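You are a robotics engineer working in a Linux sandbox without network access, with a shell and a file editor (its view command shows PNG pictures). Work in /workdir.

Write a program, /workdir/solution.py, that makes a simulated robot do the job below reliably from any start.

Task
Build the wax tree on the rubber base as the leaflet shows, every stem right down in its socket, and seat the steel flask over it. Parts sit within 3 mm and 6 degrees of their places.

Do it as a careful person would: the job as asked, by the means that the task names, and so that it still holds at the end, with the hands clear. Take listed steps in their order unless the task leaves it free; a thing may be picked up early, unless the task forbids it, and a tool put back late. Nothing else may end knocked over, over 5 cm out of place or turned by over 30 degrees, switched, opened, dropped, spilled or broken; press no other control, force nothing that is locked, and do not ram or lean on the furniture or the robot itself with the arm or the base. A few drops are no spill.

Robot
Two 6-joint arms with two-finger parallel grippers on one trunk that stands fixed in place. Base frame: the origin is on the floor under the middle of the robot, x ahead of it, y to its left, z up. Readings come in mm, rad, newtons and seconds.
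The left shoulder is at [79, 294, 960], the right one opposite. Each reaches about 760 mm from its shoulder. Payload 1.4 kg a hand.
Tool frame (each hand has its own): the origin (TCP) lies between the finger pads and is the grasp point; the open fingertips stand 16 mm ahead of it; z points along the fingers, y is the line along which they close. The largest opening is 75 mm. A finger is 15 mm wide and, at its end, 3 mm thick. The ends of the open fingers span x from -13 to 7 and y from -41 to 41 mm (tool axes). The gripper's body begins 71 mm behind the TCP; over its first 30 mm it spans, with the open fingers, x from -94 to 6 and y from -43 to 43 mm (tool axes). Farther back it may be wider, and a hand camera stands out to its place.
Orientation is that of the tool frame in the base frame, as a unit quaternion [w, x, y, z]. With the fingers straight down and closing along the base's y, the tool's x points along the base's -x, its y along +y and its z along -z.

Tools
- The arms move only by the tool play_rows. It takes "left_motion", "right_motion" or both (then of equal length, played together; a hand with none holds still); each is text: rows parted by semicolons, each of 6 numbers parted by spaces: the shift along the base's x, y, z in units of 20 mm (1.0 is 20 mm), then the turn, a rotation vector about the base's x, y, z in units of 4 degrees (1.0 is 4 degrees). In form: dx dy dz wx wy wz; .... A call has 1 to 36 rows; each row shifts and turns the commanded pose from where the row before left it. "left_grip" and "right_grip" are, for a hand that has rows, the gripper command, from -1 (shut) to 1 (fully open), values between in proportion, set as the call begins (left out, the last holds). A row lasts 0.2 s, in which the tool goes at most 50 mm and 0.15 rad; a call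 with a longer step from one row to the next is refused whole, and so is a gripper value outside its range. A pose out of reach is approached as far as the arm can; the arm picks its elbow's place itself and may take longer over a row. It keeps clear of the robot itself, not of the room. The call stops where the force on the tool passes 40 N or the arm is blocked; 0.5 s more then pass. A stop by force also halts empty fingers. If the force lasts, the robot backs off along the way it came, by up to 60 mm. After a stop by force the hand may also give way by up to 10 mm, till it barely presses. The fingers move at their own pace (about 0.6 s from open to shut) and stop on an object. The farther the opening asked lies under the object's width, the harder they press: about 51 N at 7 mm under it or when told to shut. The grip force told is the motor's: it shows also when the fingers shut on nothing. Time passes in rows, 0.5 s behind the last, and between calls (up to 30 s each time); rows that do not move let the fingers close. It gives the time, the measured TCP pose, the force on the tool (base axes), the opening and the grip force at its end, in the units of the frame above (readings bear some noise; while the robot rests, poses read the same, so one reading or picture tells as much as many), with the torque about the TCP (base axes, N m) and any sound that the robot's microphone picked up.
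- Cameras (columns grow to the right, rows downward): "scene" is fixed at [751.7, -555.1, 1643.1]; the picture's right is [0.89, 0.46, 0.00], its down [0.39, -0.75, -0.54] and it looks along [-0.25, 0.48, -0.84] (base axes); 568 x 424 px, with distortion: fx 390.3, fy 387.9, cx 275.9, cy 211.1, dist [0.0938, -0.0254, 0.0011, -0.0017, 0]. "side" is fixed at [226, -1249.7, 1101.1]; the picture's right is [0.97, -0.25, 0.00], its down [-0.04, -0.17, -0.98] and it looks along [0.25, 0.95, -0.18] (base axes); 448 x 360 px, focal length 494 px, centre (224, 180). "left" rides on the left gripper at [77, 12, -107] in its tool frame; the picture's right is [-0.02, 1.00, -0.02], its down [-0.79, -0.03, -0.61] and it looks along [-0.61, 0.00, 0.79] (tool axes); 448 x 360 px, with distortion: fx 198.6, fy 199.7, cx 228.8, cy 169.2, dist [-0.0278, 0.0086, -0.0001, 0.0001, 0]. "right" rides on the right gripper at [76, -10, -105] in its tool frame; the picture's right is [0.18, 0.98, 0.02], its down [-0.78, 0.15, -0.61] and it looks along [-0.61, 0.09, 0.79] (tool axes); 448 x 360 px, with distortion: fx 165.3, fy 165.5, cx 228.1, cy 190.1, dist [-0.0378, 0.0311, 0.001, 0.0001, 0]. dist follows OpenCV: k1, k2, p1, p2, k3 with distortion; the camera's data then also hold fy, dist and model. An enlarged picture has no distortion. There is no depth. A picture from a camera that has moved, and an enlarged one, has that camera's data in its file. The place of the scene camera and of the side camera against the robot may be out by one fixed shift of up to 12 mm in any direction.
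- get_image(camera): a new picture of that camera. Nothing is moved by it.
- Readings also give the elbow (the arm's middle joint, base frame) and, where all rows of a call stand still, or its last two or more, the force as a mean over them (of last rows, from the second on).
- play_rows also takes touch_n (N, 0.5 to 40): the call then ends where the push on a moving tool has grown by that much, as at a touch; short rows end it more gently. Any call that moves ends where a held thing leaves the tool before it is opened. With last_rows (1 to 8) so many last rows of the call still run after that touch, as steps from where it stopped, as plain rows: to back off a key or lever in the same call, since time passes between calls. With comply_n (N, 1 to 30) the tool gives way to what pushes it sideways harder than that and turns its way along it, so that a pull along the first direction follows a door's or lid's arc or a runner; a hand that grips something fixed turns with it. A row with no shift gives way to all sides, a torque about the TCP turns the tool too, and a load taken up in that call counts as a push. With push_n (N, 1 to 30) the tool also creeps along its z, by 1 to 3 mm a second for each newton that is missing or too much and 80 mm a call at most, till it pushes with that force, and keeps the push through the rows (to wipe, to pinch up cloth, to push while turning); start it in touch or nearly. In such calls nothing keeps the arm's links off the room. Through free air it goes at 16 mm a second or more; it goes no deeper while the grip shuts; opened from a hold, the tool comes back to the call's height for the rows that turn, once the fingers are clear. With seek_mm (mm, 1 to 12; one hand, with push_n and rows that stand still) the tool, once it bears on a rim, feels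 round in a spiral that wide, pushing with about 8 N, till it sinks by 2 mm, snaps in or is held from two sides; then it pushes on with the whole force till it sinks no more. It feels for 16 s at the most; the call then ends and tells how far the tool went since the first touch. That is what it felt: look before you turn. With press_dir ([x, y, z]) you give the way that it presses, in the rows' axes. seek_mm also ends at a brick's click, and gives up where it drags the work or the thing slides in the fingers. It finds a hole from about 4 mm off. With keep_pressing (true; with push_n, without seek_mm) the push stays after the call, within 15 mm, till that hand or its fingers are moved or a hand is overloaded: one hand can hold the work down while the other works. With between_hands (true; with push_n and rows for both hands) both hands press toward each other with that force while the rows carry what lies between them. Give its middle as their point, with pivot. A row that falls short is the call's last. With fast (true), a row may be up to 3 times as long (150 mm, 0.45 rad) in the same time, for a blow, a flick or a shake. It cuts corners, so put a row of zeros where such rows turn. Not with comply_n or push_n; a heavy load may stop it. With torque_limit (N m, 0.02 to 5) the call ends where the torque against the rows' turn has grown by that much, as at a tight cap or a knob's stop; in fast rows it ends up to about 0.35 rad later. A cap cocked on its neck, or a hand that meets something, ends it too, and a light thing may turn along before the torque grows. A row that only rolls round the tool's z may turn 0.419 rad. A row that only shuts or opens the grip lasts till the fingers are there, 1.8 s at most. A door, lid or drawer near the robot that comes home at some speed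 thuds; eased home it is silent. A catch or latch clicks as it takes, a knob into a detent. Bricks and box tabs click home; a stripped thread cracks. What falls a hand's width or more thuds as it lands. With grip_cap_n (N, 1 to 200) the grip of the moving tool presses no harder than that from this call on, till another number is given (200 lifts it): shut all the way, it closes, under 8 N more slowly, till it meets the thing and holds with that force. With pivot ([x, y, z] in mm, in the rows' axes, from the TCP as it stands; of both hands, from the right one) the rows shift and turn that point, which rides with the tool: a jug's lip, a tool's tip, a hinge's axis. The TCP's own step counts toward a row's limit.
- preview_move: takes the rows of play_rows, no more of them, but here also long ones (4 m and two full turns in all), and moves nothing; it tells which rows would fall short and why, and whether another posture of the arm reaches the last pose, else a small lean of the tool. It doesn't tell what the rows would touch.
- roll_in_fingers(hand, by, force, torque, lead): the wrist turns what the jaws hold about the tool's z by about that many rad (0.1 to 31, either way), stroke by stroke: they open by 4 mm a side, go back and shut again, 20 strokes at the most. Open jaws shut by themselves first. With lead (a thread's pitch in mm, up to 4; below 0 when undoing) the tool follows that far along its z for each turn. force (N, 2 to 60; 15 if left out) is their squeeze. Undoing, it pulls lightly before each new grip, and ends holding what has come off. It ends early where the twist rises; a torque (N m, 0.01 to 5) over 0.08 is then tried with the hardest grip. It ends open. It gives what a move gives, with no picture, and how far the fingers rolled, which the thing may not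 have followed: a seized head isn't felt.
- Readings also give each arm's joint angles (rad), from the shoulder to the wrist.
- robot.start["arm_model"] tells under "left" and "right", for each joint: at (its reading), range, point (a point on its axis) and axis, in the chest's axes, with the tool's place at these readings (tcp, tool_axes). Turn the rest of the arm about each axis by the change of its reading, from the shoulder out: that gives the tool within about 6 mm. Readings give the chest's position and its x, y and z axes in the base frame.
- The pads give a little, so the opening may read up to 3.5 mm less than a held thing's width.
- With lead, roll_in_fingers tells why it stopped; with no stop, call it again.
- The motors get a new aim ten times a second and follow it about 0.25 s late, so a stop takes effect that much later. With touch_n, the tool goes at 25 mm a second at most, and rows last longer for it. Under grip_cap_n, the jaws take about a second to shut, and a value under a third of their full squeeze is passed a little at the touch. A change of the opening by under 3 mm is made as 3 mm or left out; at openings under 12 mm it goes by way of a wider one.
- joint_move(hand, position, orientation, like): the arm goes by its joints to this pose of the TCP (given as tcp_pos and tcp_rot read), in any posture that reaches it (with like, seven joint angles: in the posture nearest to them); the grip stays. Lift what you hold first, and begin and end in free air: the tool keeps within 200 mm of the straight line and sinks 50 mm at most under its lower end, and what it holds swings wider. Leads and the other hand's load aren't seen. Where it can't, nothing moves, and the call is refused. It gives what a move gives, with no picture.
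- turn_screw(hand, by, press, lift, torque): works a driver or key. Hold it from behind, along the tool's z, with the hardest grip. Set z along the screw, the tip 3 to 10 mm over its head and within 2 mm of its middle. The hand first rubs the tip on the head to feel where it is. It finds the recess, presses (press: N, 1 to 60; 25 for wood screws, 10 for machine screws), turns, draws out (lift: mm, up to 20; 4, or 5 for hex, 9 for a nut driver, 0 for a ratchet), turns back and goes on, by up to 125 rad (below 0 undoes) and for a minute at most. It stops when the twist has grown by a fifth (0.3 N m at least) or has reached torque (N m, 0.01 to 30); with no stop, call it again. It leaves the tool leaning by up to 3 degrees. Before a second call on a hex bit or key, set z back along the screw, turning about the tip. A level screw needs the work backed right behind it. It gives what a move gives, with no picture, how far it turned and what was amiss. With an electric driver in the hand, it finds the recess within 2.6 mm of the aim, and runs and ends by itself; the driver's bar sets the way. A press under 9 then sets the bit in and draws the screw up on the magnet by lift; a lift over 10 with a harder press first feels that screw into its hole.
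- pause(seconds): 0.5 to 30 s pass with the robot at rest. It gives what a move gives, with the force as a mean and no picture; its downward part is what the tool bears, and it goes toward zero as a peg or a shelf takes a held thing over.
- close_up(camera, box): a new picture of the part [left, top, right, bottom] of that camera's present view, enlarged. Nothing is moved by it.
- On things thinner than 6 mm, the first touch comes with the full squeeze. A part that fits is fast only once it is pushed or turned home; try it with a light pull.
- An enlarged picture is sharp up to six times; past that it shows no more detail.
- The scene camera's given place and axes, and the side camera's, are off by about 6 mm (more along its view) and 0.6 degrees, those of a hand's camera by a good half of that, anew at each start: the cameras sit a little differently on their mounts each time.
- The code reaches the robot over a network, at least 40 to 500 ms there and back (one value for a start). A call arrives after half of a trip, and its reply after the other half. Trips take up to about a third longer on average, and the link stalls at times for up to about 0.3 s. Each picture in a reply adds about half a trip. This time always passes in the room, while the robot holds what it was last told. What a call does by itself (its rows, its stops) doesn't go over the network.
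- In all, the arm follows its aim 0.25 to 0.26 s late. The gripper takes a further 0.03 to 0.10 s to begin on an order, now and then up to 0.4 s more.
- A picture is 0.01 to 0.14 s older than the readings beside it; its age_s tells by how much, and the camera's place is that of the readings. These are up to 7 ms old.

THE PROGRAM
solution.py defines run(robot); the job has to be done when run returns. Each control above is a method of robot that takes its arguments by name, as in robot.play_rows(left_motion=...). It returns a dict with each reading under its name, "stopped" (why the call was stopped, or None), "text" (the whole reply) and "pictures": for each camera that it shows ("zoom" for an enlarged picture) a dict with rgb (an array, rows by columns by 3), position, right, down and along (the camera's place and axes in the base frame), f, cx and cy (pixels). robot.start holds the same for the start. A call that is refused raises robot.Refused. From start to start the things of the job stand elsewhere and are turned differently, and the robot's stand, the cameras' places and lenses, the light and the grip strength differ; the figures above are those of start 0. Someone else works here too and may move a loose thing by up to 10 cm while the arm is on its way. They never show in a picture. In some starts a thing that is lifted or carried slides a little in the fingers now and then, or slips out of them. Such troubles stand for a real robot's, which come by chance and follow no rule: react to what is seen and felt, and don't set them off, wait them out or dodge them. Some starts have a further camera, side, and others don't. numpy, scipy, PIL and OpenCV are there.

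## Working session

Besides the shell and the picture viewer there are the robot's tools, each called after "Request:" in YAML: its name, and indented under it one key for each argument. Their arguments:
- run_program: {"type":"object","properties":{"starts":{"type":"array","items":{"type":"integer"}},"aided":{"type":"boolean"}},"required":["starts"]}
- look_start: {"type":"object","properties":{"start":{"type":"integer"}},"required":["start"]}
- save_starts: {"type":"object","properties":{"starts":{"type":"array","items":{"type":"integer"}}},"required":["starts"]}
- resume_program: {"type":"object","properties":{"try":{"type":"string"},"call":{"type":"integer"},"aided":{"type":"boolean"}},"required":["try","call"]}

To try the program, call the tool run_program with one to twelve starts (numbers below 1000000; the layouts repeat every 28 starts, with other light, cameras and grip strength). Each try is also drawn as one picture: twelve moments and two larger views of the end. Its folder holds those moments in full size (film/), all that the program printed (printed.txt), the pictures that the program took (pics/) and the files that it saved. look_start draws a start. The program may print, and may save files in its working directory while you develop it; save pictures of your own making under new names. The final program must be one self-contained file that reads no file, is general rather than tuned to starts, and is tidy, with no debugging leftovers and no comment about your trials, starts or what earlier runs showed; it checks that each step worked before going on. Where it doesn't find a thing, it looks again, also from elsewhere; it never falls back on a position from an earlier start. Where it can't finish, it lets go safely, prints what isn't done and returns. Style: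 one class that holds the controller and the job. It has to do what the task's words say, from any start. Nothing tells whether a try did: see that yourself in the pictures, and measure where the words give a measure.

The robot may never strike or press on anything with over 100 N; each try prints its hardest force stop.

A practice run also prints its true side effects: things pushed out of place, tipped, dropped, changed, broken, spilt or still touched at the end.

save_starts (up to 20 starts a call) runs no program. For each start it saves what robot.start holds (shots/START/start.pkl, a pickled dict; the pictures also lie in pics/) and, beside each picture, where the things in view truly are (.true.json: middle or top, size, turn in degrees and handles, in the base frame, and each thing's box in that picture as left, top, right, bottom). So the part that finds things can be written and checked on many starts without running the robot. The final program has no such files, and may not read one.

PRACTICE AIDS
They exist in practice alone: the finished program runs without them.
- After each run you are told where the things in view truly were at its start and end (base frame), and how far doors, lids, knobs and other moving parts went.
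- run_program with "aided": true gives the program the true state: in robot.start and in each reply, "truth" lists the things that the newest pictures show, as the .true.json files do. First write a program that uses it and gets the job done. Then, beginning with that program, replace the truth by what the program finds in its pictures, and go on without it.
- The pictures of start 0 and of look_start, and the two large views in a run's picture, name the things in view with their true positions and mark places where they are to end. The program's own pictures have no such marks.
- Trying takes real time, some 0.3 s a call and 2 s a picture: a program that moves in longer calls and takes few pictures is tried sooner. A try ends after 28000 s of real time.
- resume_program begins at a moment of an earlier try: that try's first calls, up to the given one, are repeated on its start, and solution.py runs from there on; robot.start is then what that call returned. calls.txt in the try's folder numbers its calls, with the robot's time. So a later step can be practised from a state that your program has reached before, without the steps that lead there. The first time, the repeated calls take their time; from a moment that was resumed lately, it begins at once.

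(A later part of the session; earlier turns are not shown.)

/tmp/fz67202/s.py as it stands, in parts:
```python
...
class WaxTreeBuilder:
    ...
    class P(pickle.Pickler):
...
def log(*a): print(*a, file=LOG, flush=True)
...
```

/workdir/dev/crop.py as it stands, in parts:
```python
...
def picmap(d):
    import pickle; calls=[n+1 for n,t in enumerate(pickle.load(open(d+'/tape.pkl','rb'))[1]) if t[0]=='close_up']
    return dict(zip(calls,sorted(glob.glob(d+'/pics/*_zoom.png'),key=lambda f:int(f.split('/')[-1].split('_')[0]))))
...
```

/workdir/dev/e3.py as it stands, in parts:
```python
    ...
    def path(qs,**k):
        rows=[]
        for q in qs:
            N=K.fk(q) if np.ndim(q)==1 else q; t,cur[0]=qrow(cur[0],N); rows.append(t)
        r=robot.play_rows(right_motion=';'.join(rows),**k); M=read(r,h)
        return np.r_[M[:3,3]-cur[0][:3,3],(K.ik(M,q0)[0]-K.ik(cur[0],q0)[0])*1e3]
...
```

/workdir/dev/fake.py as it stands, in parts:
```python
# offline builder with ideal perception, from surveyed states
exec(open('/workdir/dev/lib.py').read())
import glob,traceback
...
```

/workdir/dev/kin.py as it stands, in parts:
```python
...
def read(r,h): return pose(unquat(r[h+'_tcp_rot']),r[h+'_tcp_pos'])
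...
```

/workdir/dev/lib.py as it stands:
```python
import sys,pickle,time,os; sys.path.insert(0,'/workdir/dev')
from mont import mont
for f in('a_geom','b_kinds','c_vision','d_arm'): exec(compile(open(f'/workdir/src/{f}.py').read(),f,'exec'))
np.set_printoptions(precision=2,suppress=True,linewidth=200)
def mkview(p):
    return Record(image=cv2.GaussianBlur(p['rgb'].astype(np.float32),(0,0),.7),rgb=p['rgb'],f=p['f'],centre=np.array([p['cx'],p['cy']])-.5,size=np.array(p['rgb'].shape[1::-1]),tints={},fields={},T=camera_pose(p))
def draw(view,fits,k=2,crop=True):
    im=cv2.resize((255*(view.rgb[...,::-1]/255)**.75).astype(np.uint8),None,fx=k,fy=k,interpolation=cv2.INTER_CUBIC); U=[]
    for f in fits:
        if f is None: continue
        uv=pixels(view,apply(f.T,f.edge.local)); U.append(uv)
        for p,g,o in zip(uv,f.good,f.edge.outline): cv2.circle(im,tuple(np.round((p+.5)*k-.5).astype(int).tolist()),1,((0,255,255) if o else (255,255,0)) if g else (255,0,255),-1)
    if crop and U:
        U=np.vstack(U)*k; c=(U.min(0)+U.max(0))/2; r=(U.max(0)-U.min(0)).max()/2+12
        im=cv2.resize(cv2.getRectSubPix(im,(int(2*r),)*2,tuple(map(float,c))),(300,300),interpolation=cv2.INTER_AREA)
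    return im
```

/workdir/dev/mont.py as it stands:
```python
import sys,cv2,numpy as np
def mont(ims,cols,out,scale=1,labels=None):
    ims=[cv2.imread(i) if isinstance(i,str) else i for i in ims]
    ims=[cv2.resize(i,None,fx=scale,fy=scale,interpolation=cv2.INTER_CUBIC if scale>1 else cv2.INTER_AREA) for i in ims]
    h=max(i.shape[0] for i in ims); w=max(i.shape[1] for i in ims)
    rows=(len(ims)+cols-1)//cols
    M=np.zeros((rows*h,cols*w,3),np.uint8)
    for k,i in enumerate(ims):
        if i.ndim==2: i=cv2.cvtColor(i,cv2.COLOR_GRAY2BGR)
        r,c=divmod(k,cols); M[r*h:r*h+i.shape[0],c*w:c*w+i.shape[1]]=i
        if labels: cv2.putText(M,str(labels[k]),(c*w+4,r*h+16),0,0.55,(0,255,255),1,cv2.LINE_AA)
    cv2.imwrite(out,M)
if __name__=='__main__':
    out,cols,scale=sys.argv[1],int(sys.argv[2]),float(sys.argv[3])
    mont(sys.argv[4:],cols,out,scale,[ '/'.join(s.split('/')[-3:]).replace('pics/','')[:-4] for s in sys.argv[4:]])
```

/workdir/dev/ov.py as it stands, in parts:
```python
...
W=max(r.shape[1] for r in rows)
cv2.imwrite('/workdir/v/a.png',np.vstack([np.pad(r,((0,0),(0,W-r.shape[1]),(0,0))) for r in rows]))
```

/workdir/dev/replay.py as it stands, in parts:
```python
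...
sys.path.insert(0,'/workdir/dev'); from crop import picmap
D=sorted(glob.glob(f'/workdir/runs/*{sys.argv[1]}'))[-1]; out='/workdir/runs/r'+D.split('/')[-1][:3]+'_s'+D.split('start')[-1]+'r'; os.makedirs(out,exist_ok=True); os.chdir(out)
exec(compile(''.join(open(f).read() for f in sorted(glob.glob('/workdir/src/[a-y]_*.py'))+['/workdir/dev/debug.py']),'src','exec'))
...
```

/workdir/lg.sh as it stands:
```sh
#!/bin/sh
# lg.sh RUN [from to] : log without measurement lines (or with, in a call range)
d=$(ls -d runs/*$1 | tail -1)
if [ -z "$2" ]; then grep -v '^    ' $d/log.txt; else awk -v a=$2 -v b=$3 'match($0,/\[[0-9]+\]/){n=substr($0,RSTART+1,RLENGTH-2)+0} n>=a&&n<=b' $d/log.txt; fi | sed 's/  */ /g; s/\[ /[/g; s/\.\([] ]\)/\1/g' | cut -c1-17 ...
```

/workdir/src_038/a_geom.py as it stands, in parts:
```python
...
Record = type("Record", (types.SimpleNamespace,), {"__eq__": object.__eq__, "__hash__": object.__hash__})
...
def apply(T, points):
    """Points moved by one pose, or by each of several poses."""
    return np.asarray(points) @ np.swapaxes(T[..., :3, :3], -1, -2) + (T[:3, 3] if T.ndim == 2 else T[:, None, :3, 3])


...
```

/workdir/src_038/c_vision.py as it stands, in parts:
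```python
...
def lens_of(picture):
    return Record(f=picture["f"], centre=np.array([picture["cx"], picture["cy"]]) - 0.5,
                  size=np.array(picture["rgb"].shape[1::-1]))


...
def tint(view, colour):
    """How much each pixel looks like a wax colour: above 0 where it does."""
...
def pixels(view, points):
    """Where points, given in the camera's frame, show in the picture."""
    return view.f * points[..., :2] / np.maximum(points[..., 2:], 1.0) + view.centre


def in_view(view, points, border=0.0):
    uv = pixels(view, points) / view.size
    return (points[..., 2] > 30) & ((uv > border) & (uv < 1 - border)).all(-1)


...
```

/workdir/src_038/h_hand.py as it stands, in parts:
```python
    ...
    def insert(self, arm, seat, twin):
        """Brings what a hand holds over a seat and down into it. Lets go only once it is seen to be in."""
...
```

```bash
cd /workdir; export OMP_NUM_THREADS=1; cat > dev/tints.py <<'E'
# tints.py RUN colour calls...
exec(open('/workdir/dev/lib.py').read())
import glob; sys.path.insert(0,'/workdir/dev'); from crop import picmap
D=sorted(glob.glob(f'/workdir/runs/*{sys.argv[1]}'))[-1]; P=picmap(D); A=[]
for n in sys.argv[3:]:
    im=cv2.imread(P[int(n)]); v=Record(image=cv2.GaussianBlur(im[...,::-1].astype(np.float32),(0,0),.7),tints={}); t=tint(v,sys.argv[2]); m=im.copy(); m[t>0]=(0,255,255); m[t>.1]=(0,0,255); m[t>.25]=(255,0,255)
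    cv2.putText(im,n,(2,20),0,.7,(255,255,255),2); A.append(np.vstack([cv2.resize(x,(260,200),interpolation=cv2.INTER_AREA) for x in(im,m)]))
cv2.imwrite('/workdir/v/a.png',np.hstack(A))
E
./lg.sh 038_start64 0 145 | grep -v "ring\|band\|solit\|wide\|signet" | cut -c1-90 | sed -n '1,200p' | grep -v "sprue" | head -60; grep "close_up" runs/038_start64/calls.txt | sed -n '15,24p;60,72p' | cut -c1-110
```

```text
 ck [0]
 [2] identify scene base [361 -189 751] 0.47 False
 [3] identify scene base [276 -456 751] 0.33 False
 [4] identify scene base [151 -666 751] 0.4 False
 [5] scene finger q0.82 n424 s0/0 m1 [0 0.1 30.3 -0.1 0.1 0.2]
 [5] identify scene flask [273 -455 815] 0.82 True
 [7] scene finger q0.95 n172 s13/13 m1 [-1.4 -5.1 -4 0 -0.1 0.2]
 [8] scene finger q0.93 n185 s20/20 m1 [-1.5 -6.8 -1 -0.5 -0.1 0.2]
 [9] scene finger q0.86 n79 s0/0 m0 [1.6 1.5 3.4 -0.6 -0.2 -0 ]
 [10] scene finger q0.99 n117 s0/0 m0 [0.4 -1.6 -6.3 -0.7 -0 0.1]
 [12] scene finger q0.87 n89 s0/0 m0 [-0.1 -0.1 -1.8 0 -0.1 0 ]
 [13] scene finger q0.99 n80 s0/0 m1 [-5.3 -1.3 -12.7 0.4 0.1 -0.3]
 [14] scene finger q0.90 n146 s0/0 m0 [-1.4 0.2 -1.3 0.4 0.8 0.3]
 [15] scene finger q0.94 n173 s0/0 m0 [-0.3 0.5 -0.3 0.3 0.3 0.2]
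 [16] scene finger q0.90 n186 s0/0 m0 [0.2 -0.1 -2.4 -0.7 -0.4 0 ]
 [17] scene finger q0.90 n277 s0/0 m1 [-4.5 -6.5 -3.8 -0.2 0.1 0 ]
 [17] identify scene hub [274 -265 781] 0.9 True
 [19] scene finger q0.94 n320 s0/0 m0 [-1.3 -6.7 -3.4 -0.2 0.1 -0.1]
 [19] identify scene hub [469 -432 780] 0.94 True
 [20] scene finger q0.92 n239 s0/0 m0 [-1.6 -6.9 -3.7 -0.1 0.1 -0.3]
 [20] identify scene hub [483 -438 779] 0.92 False
 [21] scene finger q0.93 n379 s0/0 m1 [-0.4 0.9 -3.9 -0.2 0 -0 ]
 [21] identify scene hub [515 -155 778] 0.93 True
 [24] scene finger q0.93 n230 s22/22 m1 [0.3 -8.6 -0.5 0.6 -0.1 0.1]
 [25] scene finger q0.93 n232 s27/27 m1 [0.4 -7.3 -0.4 0.6 0.1 -0.2]
 [26] scene finger q0.90 n197 s0/0 m0 [-0.1 0.3 -0.5 -0.4 -0.3 -0 ]
 [33] left finger q0.78 n232 s0/0 m2 [-1 0.8 -2.1 -0.3 0.1 0.4]
 [37] left hub q0.81 n211 s0/0 m2 [2.2 -0.5 -1.5 -0.8 0.1 0 ]
 [39] left hub q0.82 n472 s0/0 m4 [1.1 -1 -0.1 -0.2 0.3 -0.3]
 [47] left finger q0.99 n717 s0/0 m1 [-0 0 -0.9 -0.1 0.1 -0.4]
 [47] identify left base [382 -161 773] 0.99 True
 [60] left finger q0.79 n264 s0/0 m6 [0.5 -0.2 -0.9 -0.1 0.2 -0.6]
 [65] right finger q0.81 n244 s0/0 m2 [-1.1 1.1 -2.3 0.1 0.4 0 ]
 [66] right base q0.97 n743 s0/0 m11 [-4.5 16.3 -9.6 3.2 1.1 -3.1]
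 [68] right hub q0.82 n346 s0/0 m3 [-0.6 -0.5 -1.3 0.1 -0.1 -0.2]
 [71] right hub q0.53 n248 s0/0 m1 NO [1 -0.5 -2.3 0.2 -0 -0.1]
MISTAKE hub [469 -446 771] False
 [75] identify right hub [454 -434 771] 0.47 False
 [76] identify right hub [481 -463 771] 0.51 False
 [85] right finger q0.84 n274 s0/0 m3 [-0.1 -0 -1.3 0 0.1 0.2]
 [90] scene flask q0.77 n417 s0/0 m1 [0.7 1.3 1.2 0 0 0.3]
 [91] scene base q0.98 n717 s0/0 m1 [0 0.5 0.3 -0 -0.1 -0 ]
 [98] scene finger q0.95 n330 s0/0 m0 [-1.2 -6.8 -2.1 -0.1 -0 0 ]
 [98] identify scene hub [472 -429 771] 0.95 False
 [99] identify scene hub [618 -348 771] 0.21 False
 [100] identify scene hub [738 -242 771] 0.11 False
 [105] scene finger q0.96 n321 s0/0 m1 [1.3 5.4 -2.6 -0.1 -0 0.2]
 [105] identify scene hub [462 -466 771] 0.96 False
 [108] identify scene hub [381 469 771] 0.16 False
 [109] identify scene hub [401 457 771] 0.43 False
 [130] right base q1.00 n623 s0/0 m5* [3.8 6.5 -0.5 1 0.2 -0.3]
 [131] right hub q0.94 n412 s0/0 m2 [2.3 0.7 -1.1 0 -0.3 0.1]
 [137] identify right hub [653 -318 770] 0.27 False
15 12.9 s close_up
16 14.1 s close_up
17 15.2 s close_up
18 15.9 s close_up
19 16.3 s close_up
20 17.0 s close_up
21 17.8 s close_up
22 18.4 s close_up
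23 18.9 s close_up
24 19.4 s close_up
65 55.8 s close_up
66 56.5 s close_up
67 57.0 s close_up
68 57.5 s close_up
69 58.0 s close_up
70 58.5 s close_up
71 59.2 s close_up
72 60.2 s close_up
73 60.7 s close_up
74 61.3 s close_up
75 61.8 s close_up
76 62.4 s close_up
77 63.0 s close_up
```

```bash
cd /workdir; export OMP_NUM_THREADS=1; python3 dev/tints.py 038_start64 red 18 71 72 74 135
```

```text
(no output)
```

View /workdir/v/a.png

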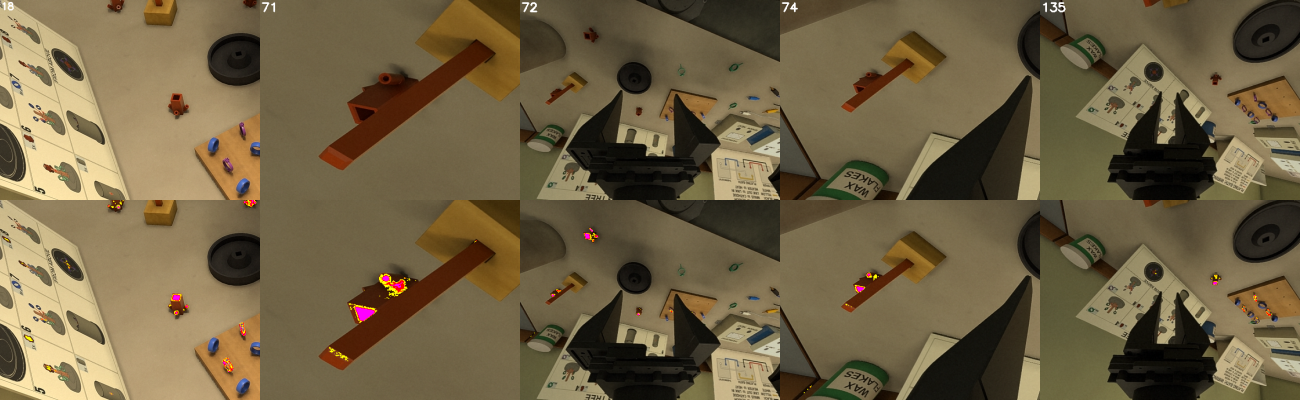

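```bash
cd /workdir; export OMP_NUM_THREADS=1; ls shots/5 shots/5/pics; python3 -c "
import json,glob; j=json.load(open(glob.glob('shots/5/**/*scene.true.json',recursive=True)[0])); print(str(j)[:700])"; cat dev/lib.py dev/crop.py | head -30; ls dev data
```

```text
shots/5:
pics
start.pkl

shots/5/pics:
000_left.json
000_left.png
000_left.true.json
000_right.json
000_right.png
000_right.true.json
000_scene.json
000_scene.png
000_scene.true.json
000_side.json
000_side.png
000_side.true.json
{'time_s': 0.0, 'things': [{'name': 'rubber sprue base', 'centre': [522.0, -224.0, 755.0], 'size': [112.0, 112.0, 22.0], 'yaw': -161.0, 'tilt': 0, 'foot_top_z': [744.0, 766.0], 'box': [270, 270, 334, 327]}, {'name': 'square wax sprue', 'centre': [709.0, -117.0, 813.0], 'size': [10.0, 10.0, 121.0], 'yaw': 57.0, 'tilt': 0, 'foot_top_z': [752.0, 873.0], 'box': [348, 181, 360, 223]}, {'name': 'wax sprue hub', 'centre': [677.0, 25.0, 761.0], 'size': [36.0, 36.0, 34.0], 'yaw': 132.0, 'tilt': 0, 'foot_top_z': [744.0, 778.0], 'box': [293, 185, 308, 202]}, {'name': 'signet ring pattern', 'centre': [514.0, -142.0, 748.0], 'size': [23.0, 11.0, 38.0], 'yaw': 109.0, 'tilt': 84, 'foot_top_z': [741.0, 755.
import sys,pickle,time,os; sys.path.insert(0,'/workdir/dev')
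from mont import mont
for f in('a_geom','b_kinds','c_vision','d_arm'): exec(compile(open(f'/workdir/src/{f}.py').read(),f,'exec'))
np.set_printoptions(precision=2,suppress=True,linewidth=200)
def mkview(p):
    return Record(image=cv2.GaussianBlur(p['rgb'].astype(np.float32),(0,0),.7),rgb=p['rgb'],f=p['f'],centre=np.array([p['cx'],p['cy']])-.5,size=np.array(p['rgb'].shape[1::-1]),tints={},fields={},T=camera_pose(p))
def draw(view,fits,k=2,crop=True):
    im=cv2.resize((255*(view.rgb[...,::-1]/255)**.75).astype(np.uint8),None,fx=k,fy=k,interpolation=cv2.INTER_CUBIC); U=[]
    for f in fits:
        if f is None: continue
        uv=pixels(view,apply(f.T,f.edge.local)); U.append(uv)
        for p,g,o in zip(uv,f.good,f.edge.outline): cv2.circle(im,tuple(np.round((p+.5)*k-.5).astype(int).tolist()),1,((0,255,255) if o else (255,255,0)) if g else (255,0,255),-1)
    if crop and U:
        U=np.vstack(U)*k; c=(U.min(0)+U.max(0))/2; r=(U.max(0)-U.min(0)).max()/2+12
        im=cv2.resize(cv2.getRectSubPix(im,(int(2*r),)*2,tuple(map(float,c))),(300,300),interpolation=cv2.INTER_AREA)
    return im
import sys,glob,cv2,numpy as np
sys.path.insert(0,'/workdir/dev')
from mont import mont
def picmap(d):
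    import pickle; calls=[n+1 for n,t in enumerate(pickle.load(open(d+'/tape.pkl','rb'))[1]) if t[0]=='close_up']
    return dict(zip(calls,sorted(glob.glob(d+'/pics/*_zoom.png'),key=lambda f:int(f.split('/')[-1].split('_')[0]))))
if __name__=='__main__':
  # crop.py RUN cols gamma n:cx,cy,r ...   (n = call number)
  d=sorted(glob.glob(f'/workdir/runs/*{sys.argv[1]}'))[-1]; ims=[]; L=[]; M=picmap(d)
  for a in sys.argv[4:]:
    n,*b=a.split(':'); im=cv2.imread(M[int(n)])
    if b:
        x,y,r=map(int,b[0].split(',')); im=cv2.getRectSubPix(im,(2*r,2*r),(x,y)); im=cv2.resize(im,(440,440),interpolation=cv2.INTER_CUBIC)
    ims.append((255*(im/255)**float(sys.argv[3])).astype(np.uint8)); L.append(n)
data:
f2.pkl
fl20.pkl
g4.pkl
g9.pkl
views_53.pkl
views_55.pkl

dev:
a1.py
a2.py
crop.py
debug.py
e1.py
e2.py
e3.py
e4.py
e5.py
e6.py
ed.py
fake.py
far.py
fdraw.py
ffit.py
film.py
fin.py
flasks.py
flfit.py
fuzz.py
g1.py
g2.py
g3.py
g4.py
gfit.py
kerr.py
kin.py
lib.py
m1.py
m2.py
m3.py
maps.py
meet.py
mont.py
ov.py
p1.py
p2.py
p3.py
replay.py
rfit.py
shapes_p.py
site.py
stall.py
stats.py
t1.py
t2.py
t3.py
tape.py
tints.py
why.py
why2.py
why3.py
why4.py
wstat.py
x1.py
x2.py
x3.py
x4.py
x5.py
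x6.py
x7.py
xs.py
```

```bash
cd /workdir; export OMP_NUM_THREADS=1; cat > dev/cols.py <<'E'
exec(open('/workdir/dev/lib.py').read())
import glob,collections; from crop import picmap
PT={'sprue':[(0,0,z) for z in(50,80,100)],'hub':[(0,0,22),(0,0,10)],'signet':[(10,0,0),(-10,0,0),(0,0,12)],'wide b':[(10,0,0),(-10,0,0),(0,0,10)],'solita':[(9.5,0,0),(-9.5,0,0),(0,0,11)]}
out=[]
for D in sorted(glob.glob('/workdir/runs/03[0578]_start*')):
    ST,TAPE=pickle.load(open(D+'/tape.pkl','rb')); P=picmap(D); M=pickle.load(open(D+'/meas.pkl','rb')); G=collections.defaultdict(list)
    if not P: continue
    for m in M:
        if m[2] in PT: G[m[1],m[2]].append(m)
    for (cam,name),ms in G.items():
        g=np.log(ST['pictures'][cam]['rgb'].reshape(-1,3)+12.); br=g.mean(1)>np.percentile(g.mean(1),40); cast=np.median(g[br]-g[br][:,1:2],0); w=g.mean(1)>np.percentile(g.mean(1),95); cast2=np.median(g[w]-g[w][:,1:2],0)
        for m in ms[:4]+ms[4::max(len(ms)//5,1)]:
            if m[0] not in P: continue
            p=TAPE[m[0]-1][2]['pictures']['zoom']; im=cv2.GaussianBlur(cv2.imread(P[m[0]])[...,::-1].astype(np.float32),(0,0),1); v=lens_of(p|{'rgb':im})
            S=[(name,q) for q in PT[name]]
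            if m[6]: S+={'sprue':[('holder',q) for q in((14,0,20),(-14,0,20),(0,14,20))],'wide b':[('rack',q) for q in((0,15,-14),(0,-15,-14))],'hub':[('bench',(30,0,0)),('bench',(-30,0,0))]}.get(name,[])
            for nm,q in S:
                s=apply(m[3],q)
                if in_view(v,s,.02): c,r=pixels(v,s).round().astype(int); out.append((D[-11:],cam,nm,im[r,c].copy(),cast,cast2,m[0]))
pickle.dump(out,open('/workdir/data/cols.pkl','wb')); print(len(out),len({o[0] for o in out}))
E
python3 dev/cols.py; python3 -c "import matplotlib; print(1)"; cat > /tmp/t3.py <<'E'
exec(open('/workdir/dev/lib.py').read())
import glob; from crop import picmap
O=pickle.load(open('/workdir/data/cols.pkl','rb'))
D='/workdir/runs/038_start64'; ST=pickle.load(open(D+'/tape.pkl','rb'))[0]; im=cv2.blur(cv2.imread(picmap(D)[71])[...,::-1].astype(np.float32),(5,5))
print('64 sprue',im[190,250],'hub',im[190,185],'holder',im[60,340],'bench',im[300,300])
for c in ST['pictures']:
    print(c,[(o[4],o[5]) for o in O if o[0]=='038_start64' and o[1]==c][:1])
C=np.array([v for v in {(o[0],o[1]):o[4] for o in O}.values()]); print('cast',np.percentile(C,[0,5,25,50,75,95,100],axis=0).T)
CS=[]
for f in glob.glob('/workdir/shots/*/pics/000_[lr]*t.png')+glob.glob('/workdir/shots/*/pics/000_scene.png'):
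    g=np.log(cv2.imread(f)[...,::-1].reshape(-1,3)+12.); br=g.mean(1)>np.percentile(g.mean(1),40); CS.append(np.median(g[br]-g[br][:,1:2],0))
print('shots',len(CS),np.percentile(CS,[0,2,5,25,50,75,95,98,100],axis=0).T)
for nm in ('sprue','hub','holder','rack','bench','signet','wide b','solita'):
    G={}
    for o in O:
        if o[2]==nm: G.setdefault(o[:2],[]).append(o)
    A=[]
    for k,v in G.items():
        if len(v)>5: l=np.log(np.array([o[3] for o in v])+12); A.append(np.r_[np.median(l[:,0]-l[:,1]),np.median(l[:,2]-l[:,1]),v[0][4][[0,2]],v[0][5][[0,2]]])
    A=np.array(A); s=nm
    for i in(0,1):
        s+=f' | {"rb"[i]}-g {A[:,i].mean():.2f} sd {A[:,i].std():.2f} range {A[:,i].min():.2f} {A[:,i].max():.2f}'
        for j in(2,4):
            p=np.polyfit(A[:,j+i],A[:,i],1); s+=f' slope {p[0]:.1f} res {(A[:,i]-np.polyval(p,A[:,j+i])).std():.2f}'
    print(s)
E
python3 /tmp/t3.py
```

```text
13042 46
64 sprue [79.52 31.6   6.48] hub [86.28 32.8   8.68] holder [124.32  88.96  30.88] bench [111.08  98.68  69.12]
scene [(array([ 0.13,  0.  , -0.28]), array([ 0.09,  0.  , -0.21]))]
right [(array([ 0.06,  0.  , -0.21]), array([ 0.05,  0.  , -0.18]))]
left [(array([ 0.05,  0.  , -0.19]), array([ 0.02,  0.  , -0.16]))]
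side [(array([ 0.05,  0.  , -0.12]), array([ 0.03,  0.  , -0.1 ]))]
cast [[-0.08 -0.03  0.01  0.06  0.1   0.13  0.19]
 [ 0.    0.    0.    0.    0.    0.    0.  ]
 [-0.36 -0.26 -0.21 -0.16 -0.14 -0.07 -0.04]]
shots 240 [[-0.2  -0.07 -0.06  0.    0.04  0.08  0.13  0.15  0.2 ]
 [ 0.    0.    0.    0.    0.    0.    0.    0.    0.  ]
 [-0.37 -0.31 -0.29 -0.21 -0.16 -0.13 -0.07 -0.04 -0.02]]
sprue | r-g 0.72 sd 0.18 range 0.04 1.11 slope 0.5 res 0.18 slope 0.6 res 0.18 | b-g -0.20 sd 0.16 range -0.70 0.12 slope -0.2 res 0.16 slope -0.2 res 0.16
hub | r-g 0.78 sd 0.14 range 0.24 1.10 slope 0.9 res 0.13 slope 0.8 res 0.13 | b-g -0.23 sd 0.20 range -0.73 0.14 slope 1.1 res 0.19 slope 0.7 res 0.20
holder | r-g 0.27 sd 0.06 range 0.11 0.41 slope 0.5 res 0.05 slope 0.5 res 0.06 | b-g -0.45 sd 0.12 range -0.73 -0.25 slope 0.5 res 0.11 slope 0.4 res 0.12
rack | r-g 0.23 sd 0.06 range 0.01 0.38 slope 0.3 res 0.06 slope 0.4 res 0.06 | b-g -0.46 sd 0.13 range -0.74 0.04 slope 0.4 res 0.12 slope 0.1 res 0.13
bench | r-g 0.07 sd 0.09 range -0.08 0.49 slope 0.9 res 0.08 slope 0.6 res 0.08 | b-g -0.20 sd 0.08 range -0.49 -0.07 slope 0.6 res 0.07 slope 0.2 res 0.08
signet | r-g -0.60 sd 0.12 range -0.92 -0.33 slope 0.1 res 0.12 slope 0.2 res 0.12 | b-g -0.47 sd 0.09 range -0.69 -0.28 slope -0.1 res 0.09 slope 0.1 res 0.09
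wide b | r-g -0.26 sd 0.13 range -0.57 0.06 slope 0.2 res 0.13 slope 0.1 res 0.13 | b-g 0.36 sd 0.12 range -0.08 0.59 slope -0.1 res 0.12 slope 0.3 res 0.11
solita | r-g 0.50 sd 0.09 range 0.18 0.74 slope 0.9 res 0.08 slope 0.9 res 0.08 | b-g 0.48 sd 0.12 range 0.21 0.75 slope 0.1 res 0.12 slope 0.4 res 0.12Traceback (most recent call last):
  File "<string>", line 1, in <module>
    import matplotlib; print(1)
    ^^^^^^^^^^^^^^^^^
ModuleNotFoundError: No module named 'matplotlib'
```

```bash
cd /workdir && wc -l src/*.py && cat mk.sh fz.sh tr.sh lg.sh rs.sh
```

```text
   152 src/a_geom.py
   179 src/b_kinds.py
   266 src/c_vision.py
   302 src/d_arm.py
   170 src/e_belief.py
   316 src/f_look.py
   153 src/g_move.py
   313 src/h_hand.py
   179 src/i_plan.py
   273 src/j_job.py
  2303 total
#!/bin/sh
cat src/[a-y]_*.py dev/debug.py dev/$1.py > solution.py && python3 -m py_compile solution.py
#!/bin/sh
export OMP_NUM_THREADS=1 OPENBLAS_NUM_THREADS=1; S=$(date +%s | cut -c7-)
python3 dev/fuzz.py $1 ${S}1 ${2:-200} & python3 dev/fuzz.py $1 ${S}2 ${2:-200}; wait
[ -n "$3" ] && python3 -c "
import pickle; a,b=[pickle.load(open(f'/tmp/miss$S{i}.pkl','rb')) for i in (1,2)]; print(*[a[k][:45] for k in a if k in b],sep=' | ')"
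true
#!/bin/sh
for d in runs/$1_start*; do echo "== ${d#runs/}"; grep -v "^    " $d/log.txt | grep "TROUBLE\|MISTAKE\|INSPECT\|ASIDE\|DRAW\|Error\|missing \['\|unsure \['" | sed 's/  */ /g; s/TROUBLE //; s/the //g' | cut -c1-${2:-90} | tr '\n' ';'; echo; done
#!/bin/sh
# lg.sh RUN [from to] : log without measurement lines (or with, in a call range)
d=$(ls -d runs/*$1 | tail -1)
if [ -z "$2" ]; then grep -v '^    ' $d/log.txt; else awk -v a=$2 -v b=$3 'match($0,/\[[0-9]+\]/){n=substr($0,RSTART+1,RLENGTH-2)+0} n>=a&&n<=b' $d/log.txt; fi | sed 's/  */ /g; s/\[ /[/g; s/\.\([] ]\)/\1/g' | cut -c1-170
#!/bin/sh
# rs.sh RUN CALL [python statements] : solution.py that resumes from a checkpoint
d=$(ls -d runs/*$1 | tail -1)
python3 - "$d" "$2" "${3:-b.build()}" > dev/xr.py <<'PY'
import sys,base64
print(f"def main(b):\n    load_state(b,base64.b64decode(STATE)); b.robot.n={sys.argv[2]}\n    {sys.argv[3]}")
print('STATE=',base64.b64encode(open(f'{sys.argv[1]}/ck/{sys.argv[2]}.pkl','rb').read()))
import pickle,zlib,numpy as np
st=pickle.load(open(sys.argv[1]+'/tape.pkl','rb'))[0]
for p in st['pictures'].values(): p['rgb']=np.zeros_like(p['rgb'])
print('START=pickle.loads(zlib.decompress(base64.b64decode(',base64.b64encode(zlib.compress(pickle.dumps(st))),')))')
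PY
./mk.sh xr
```

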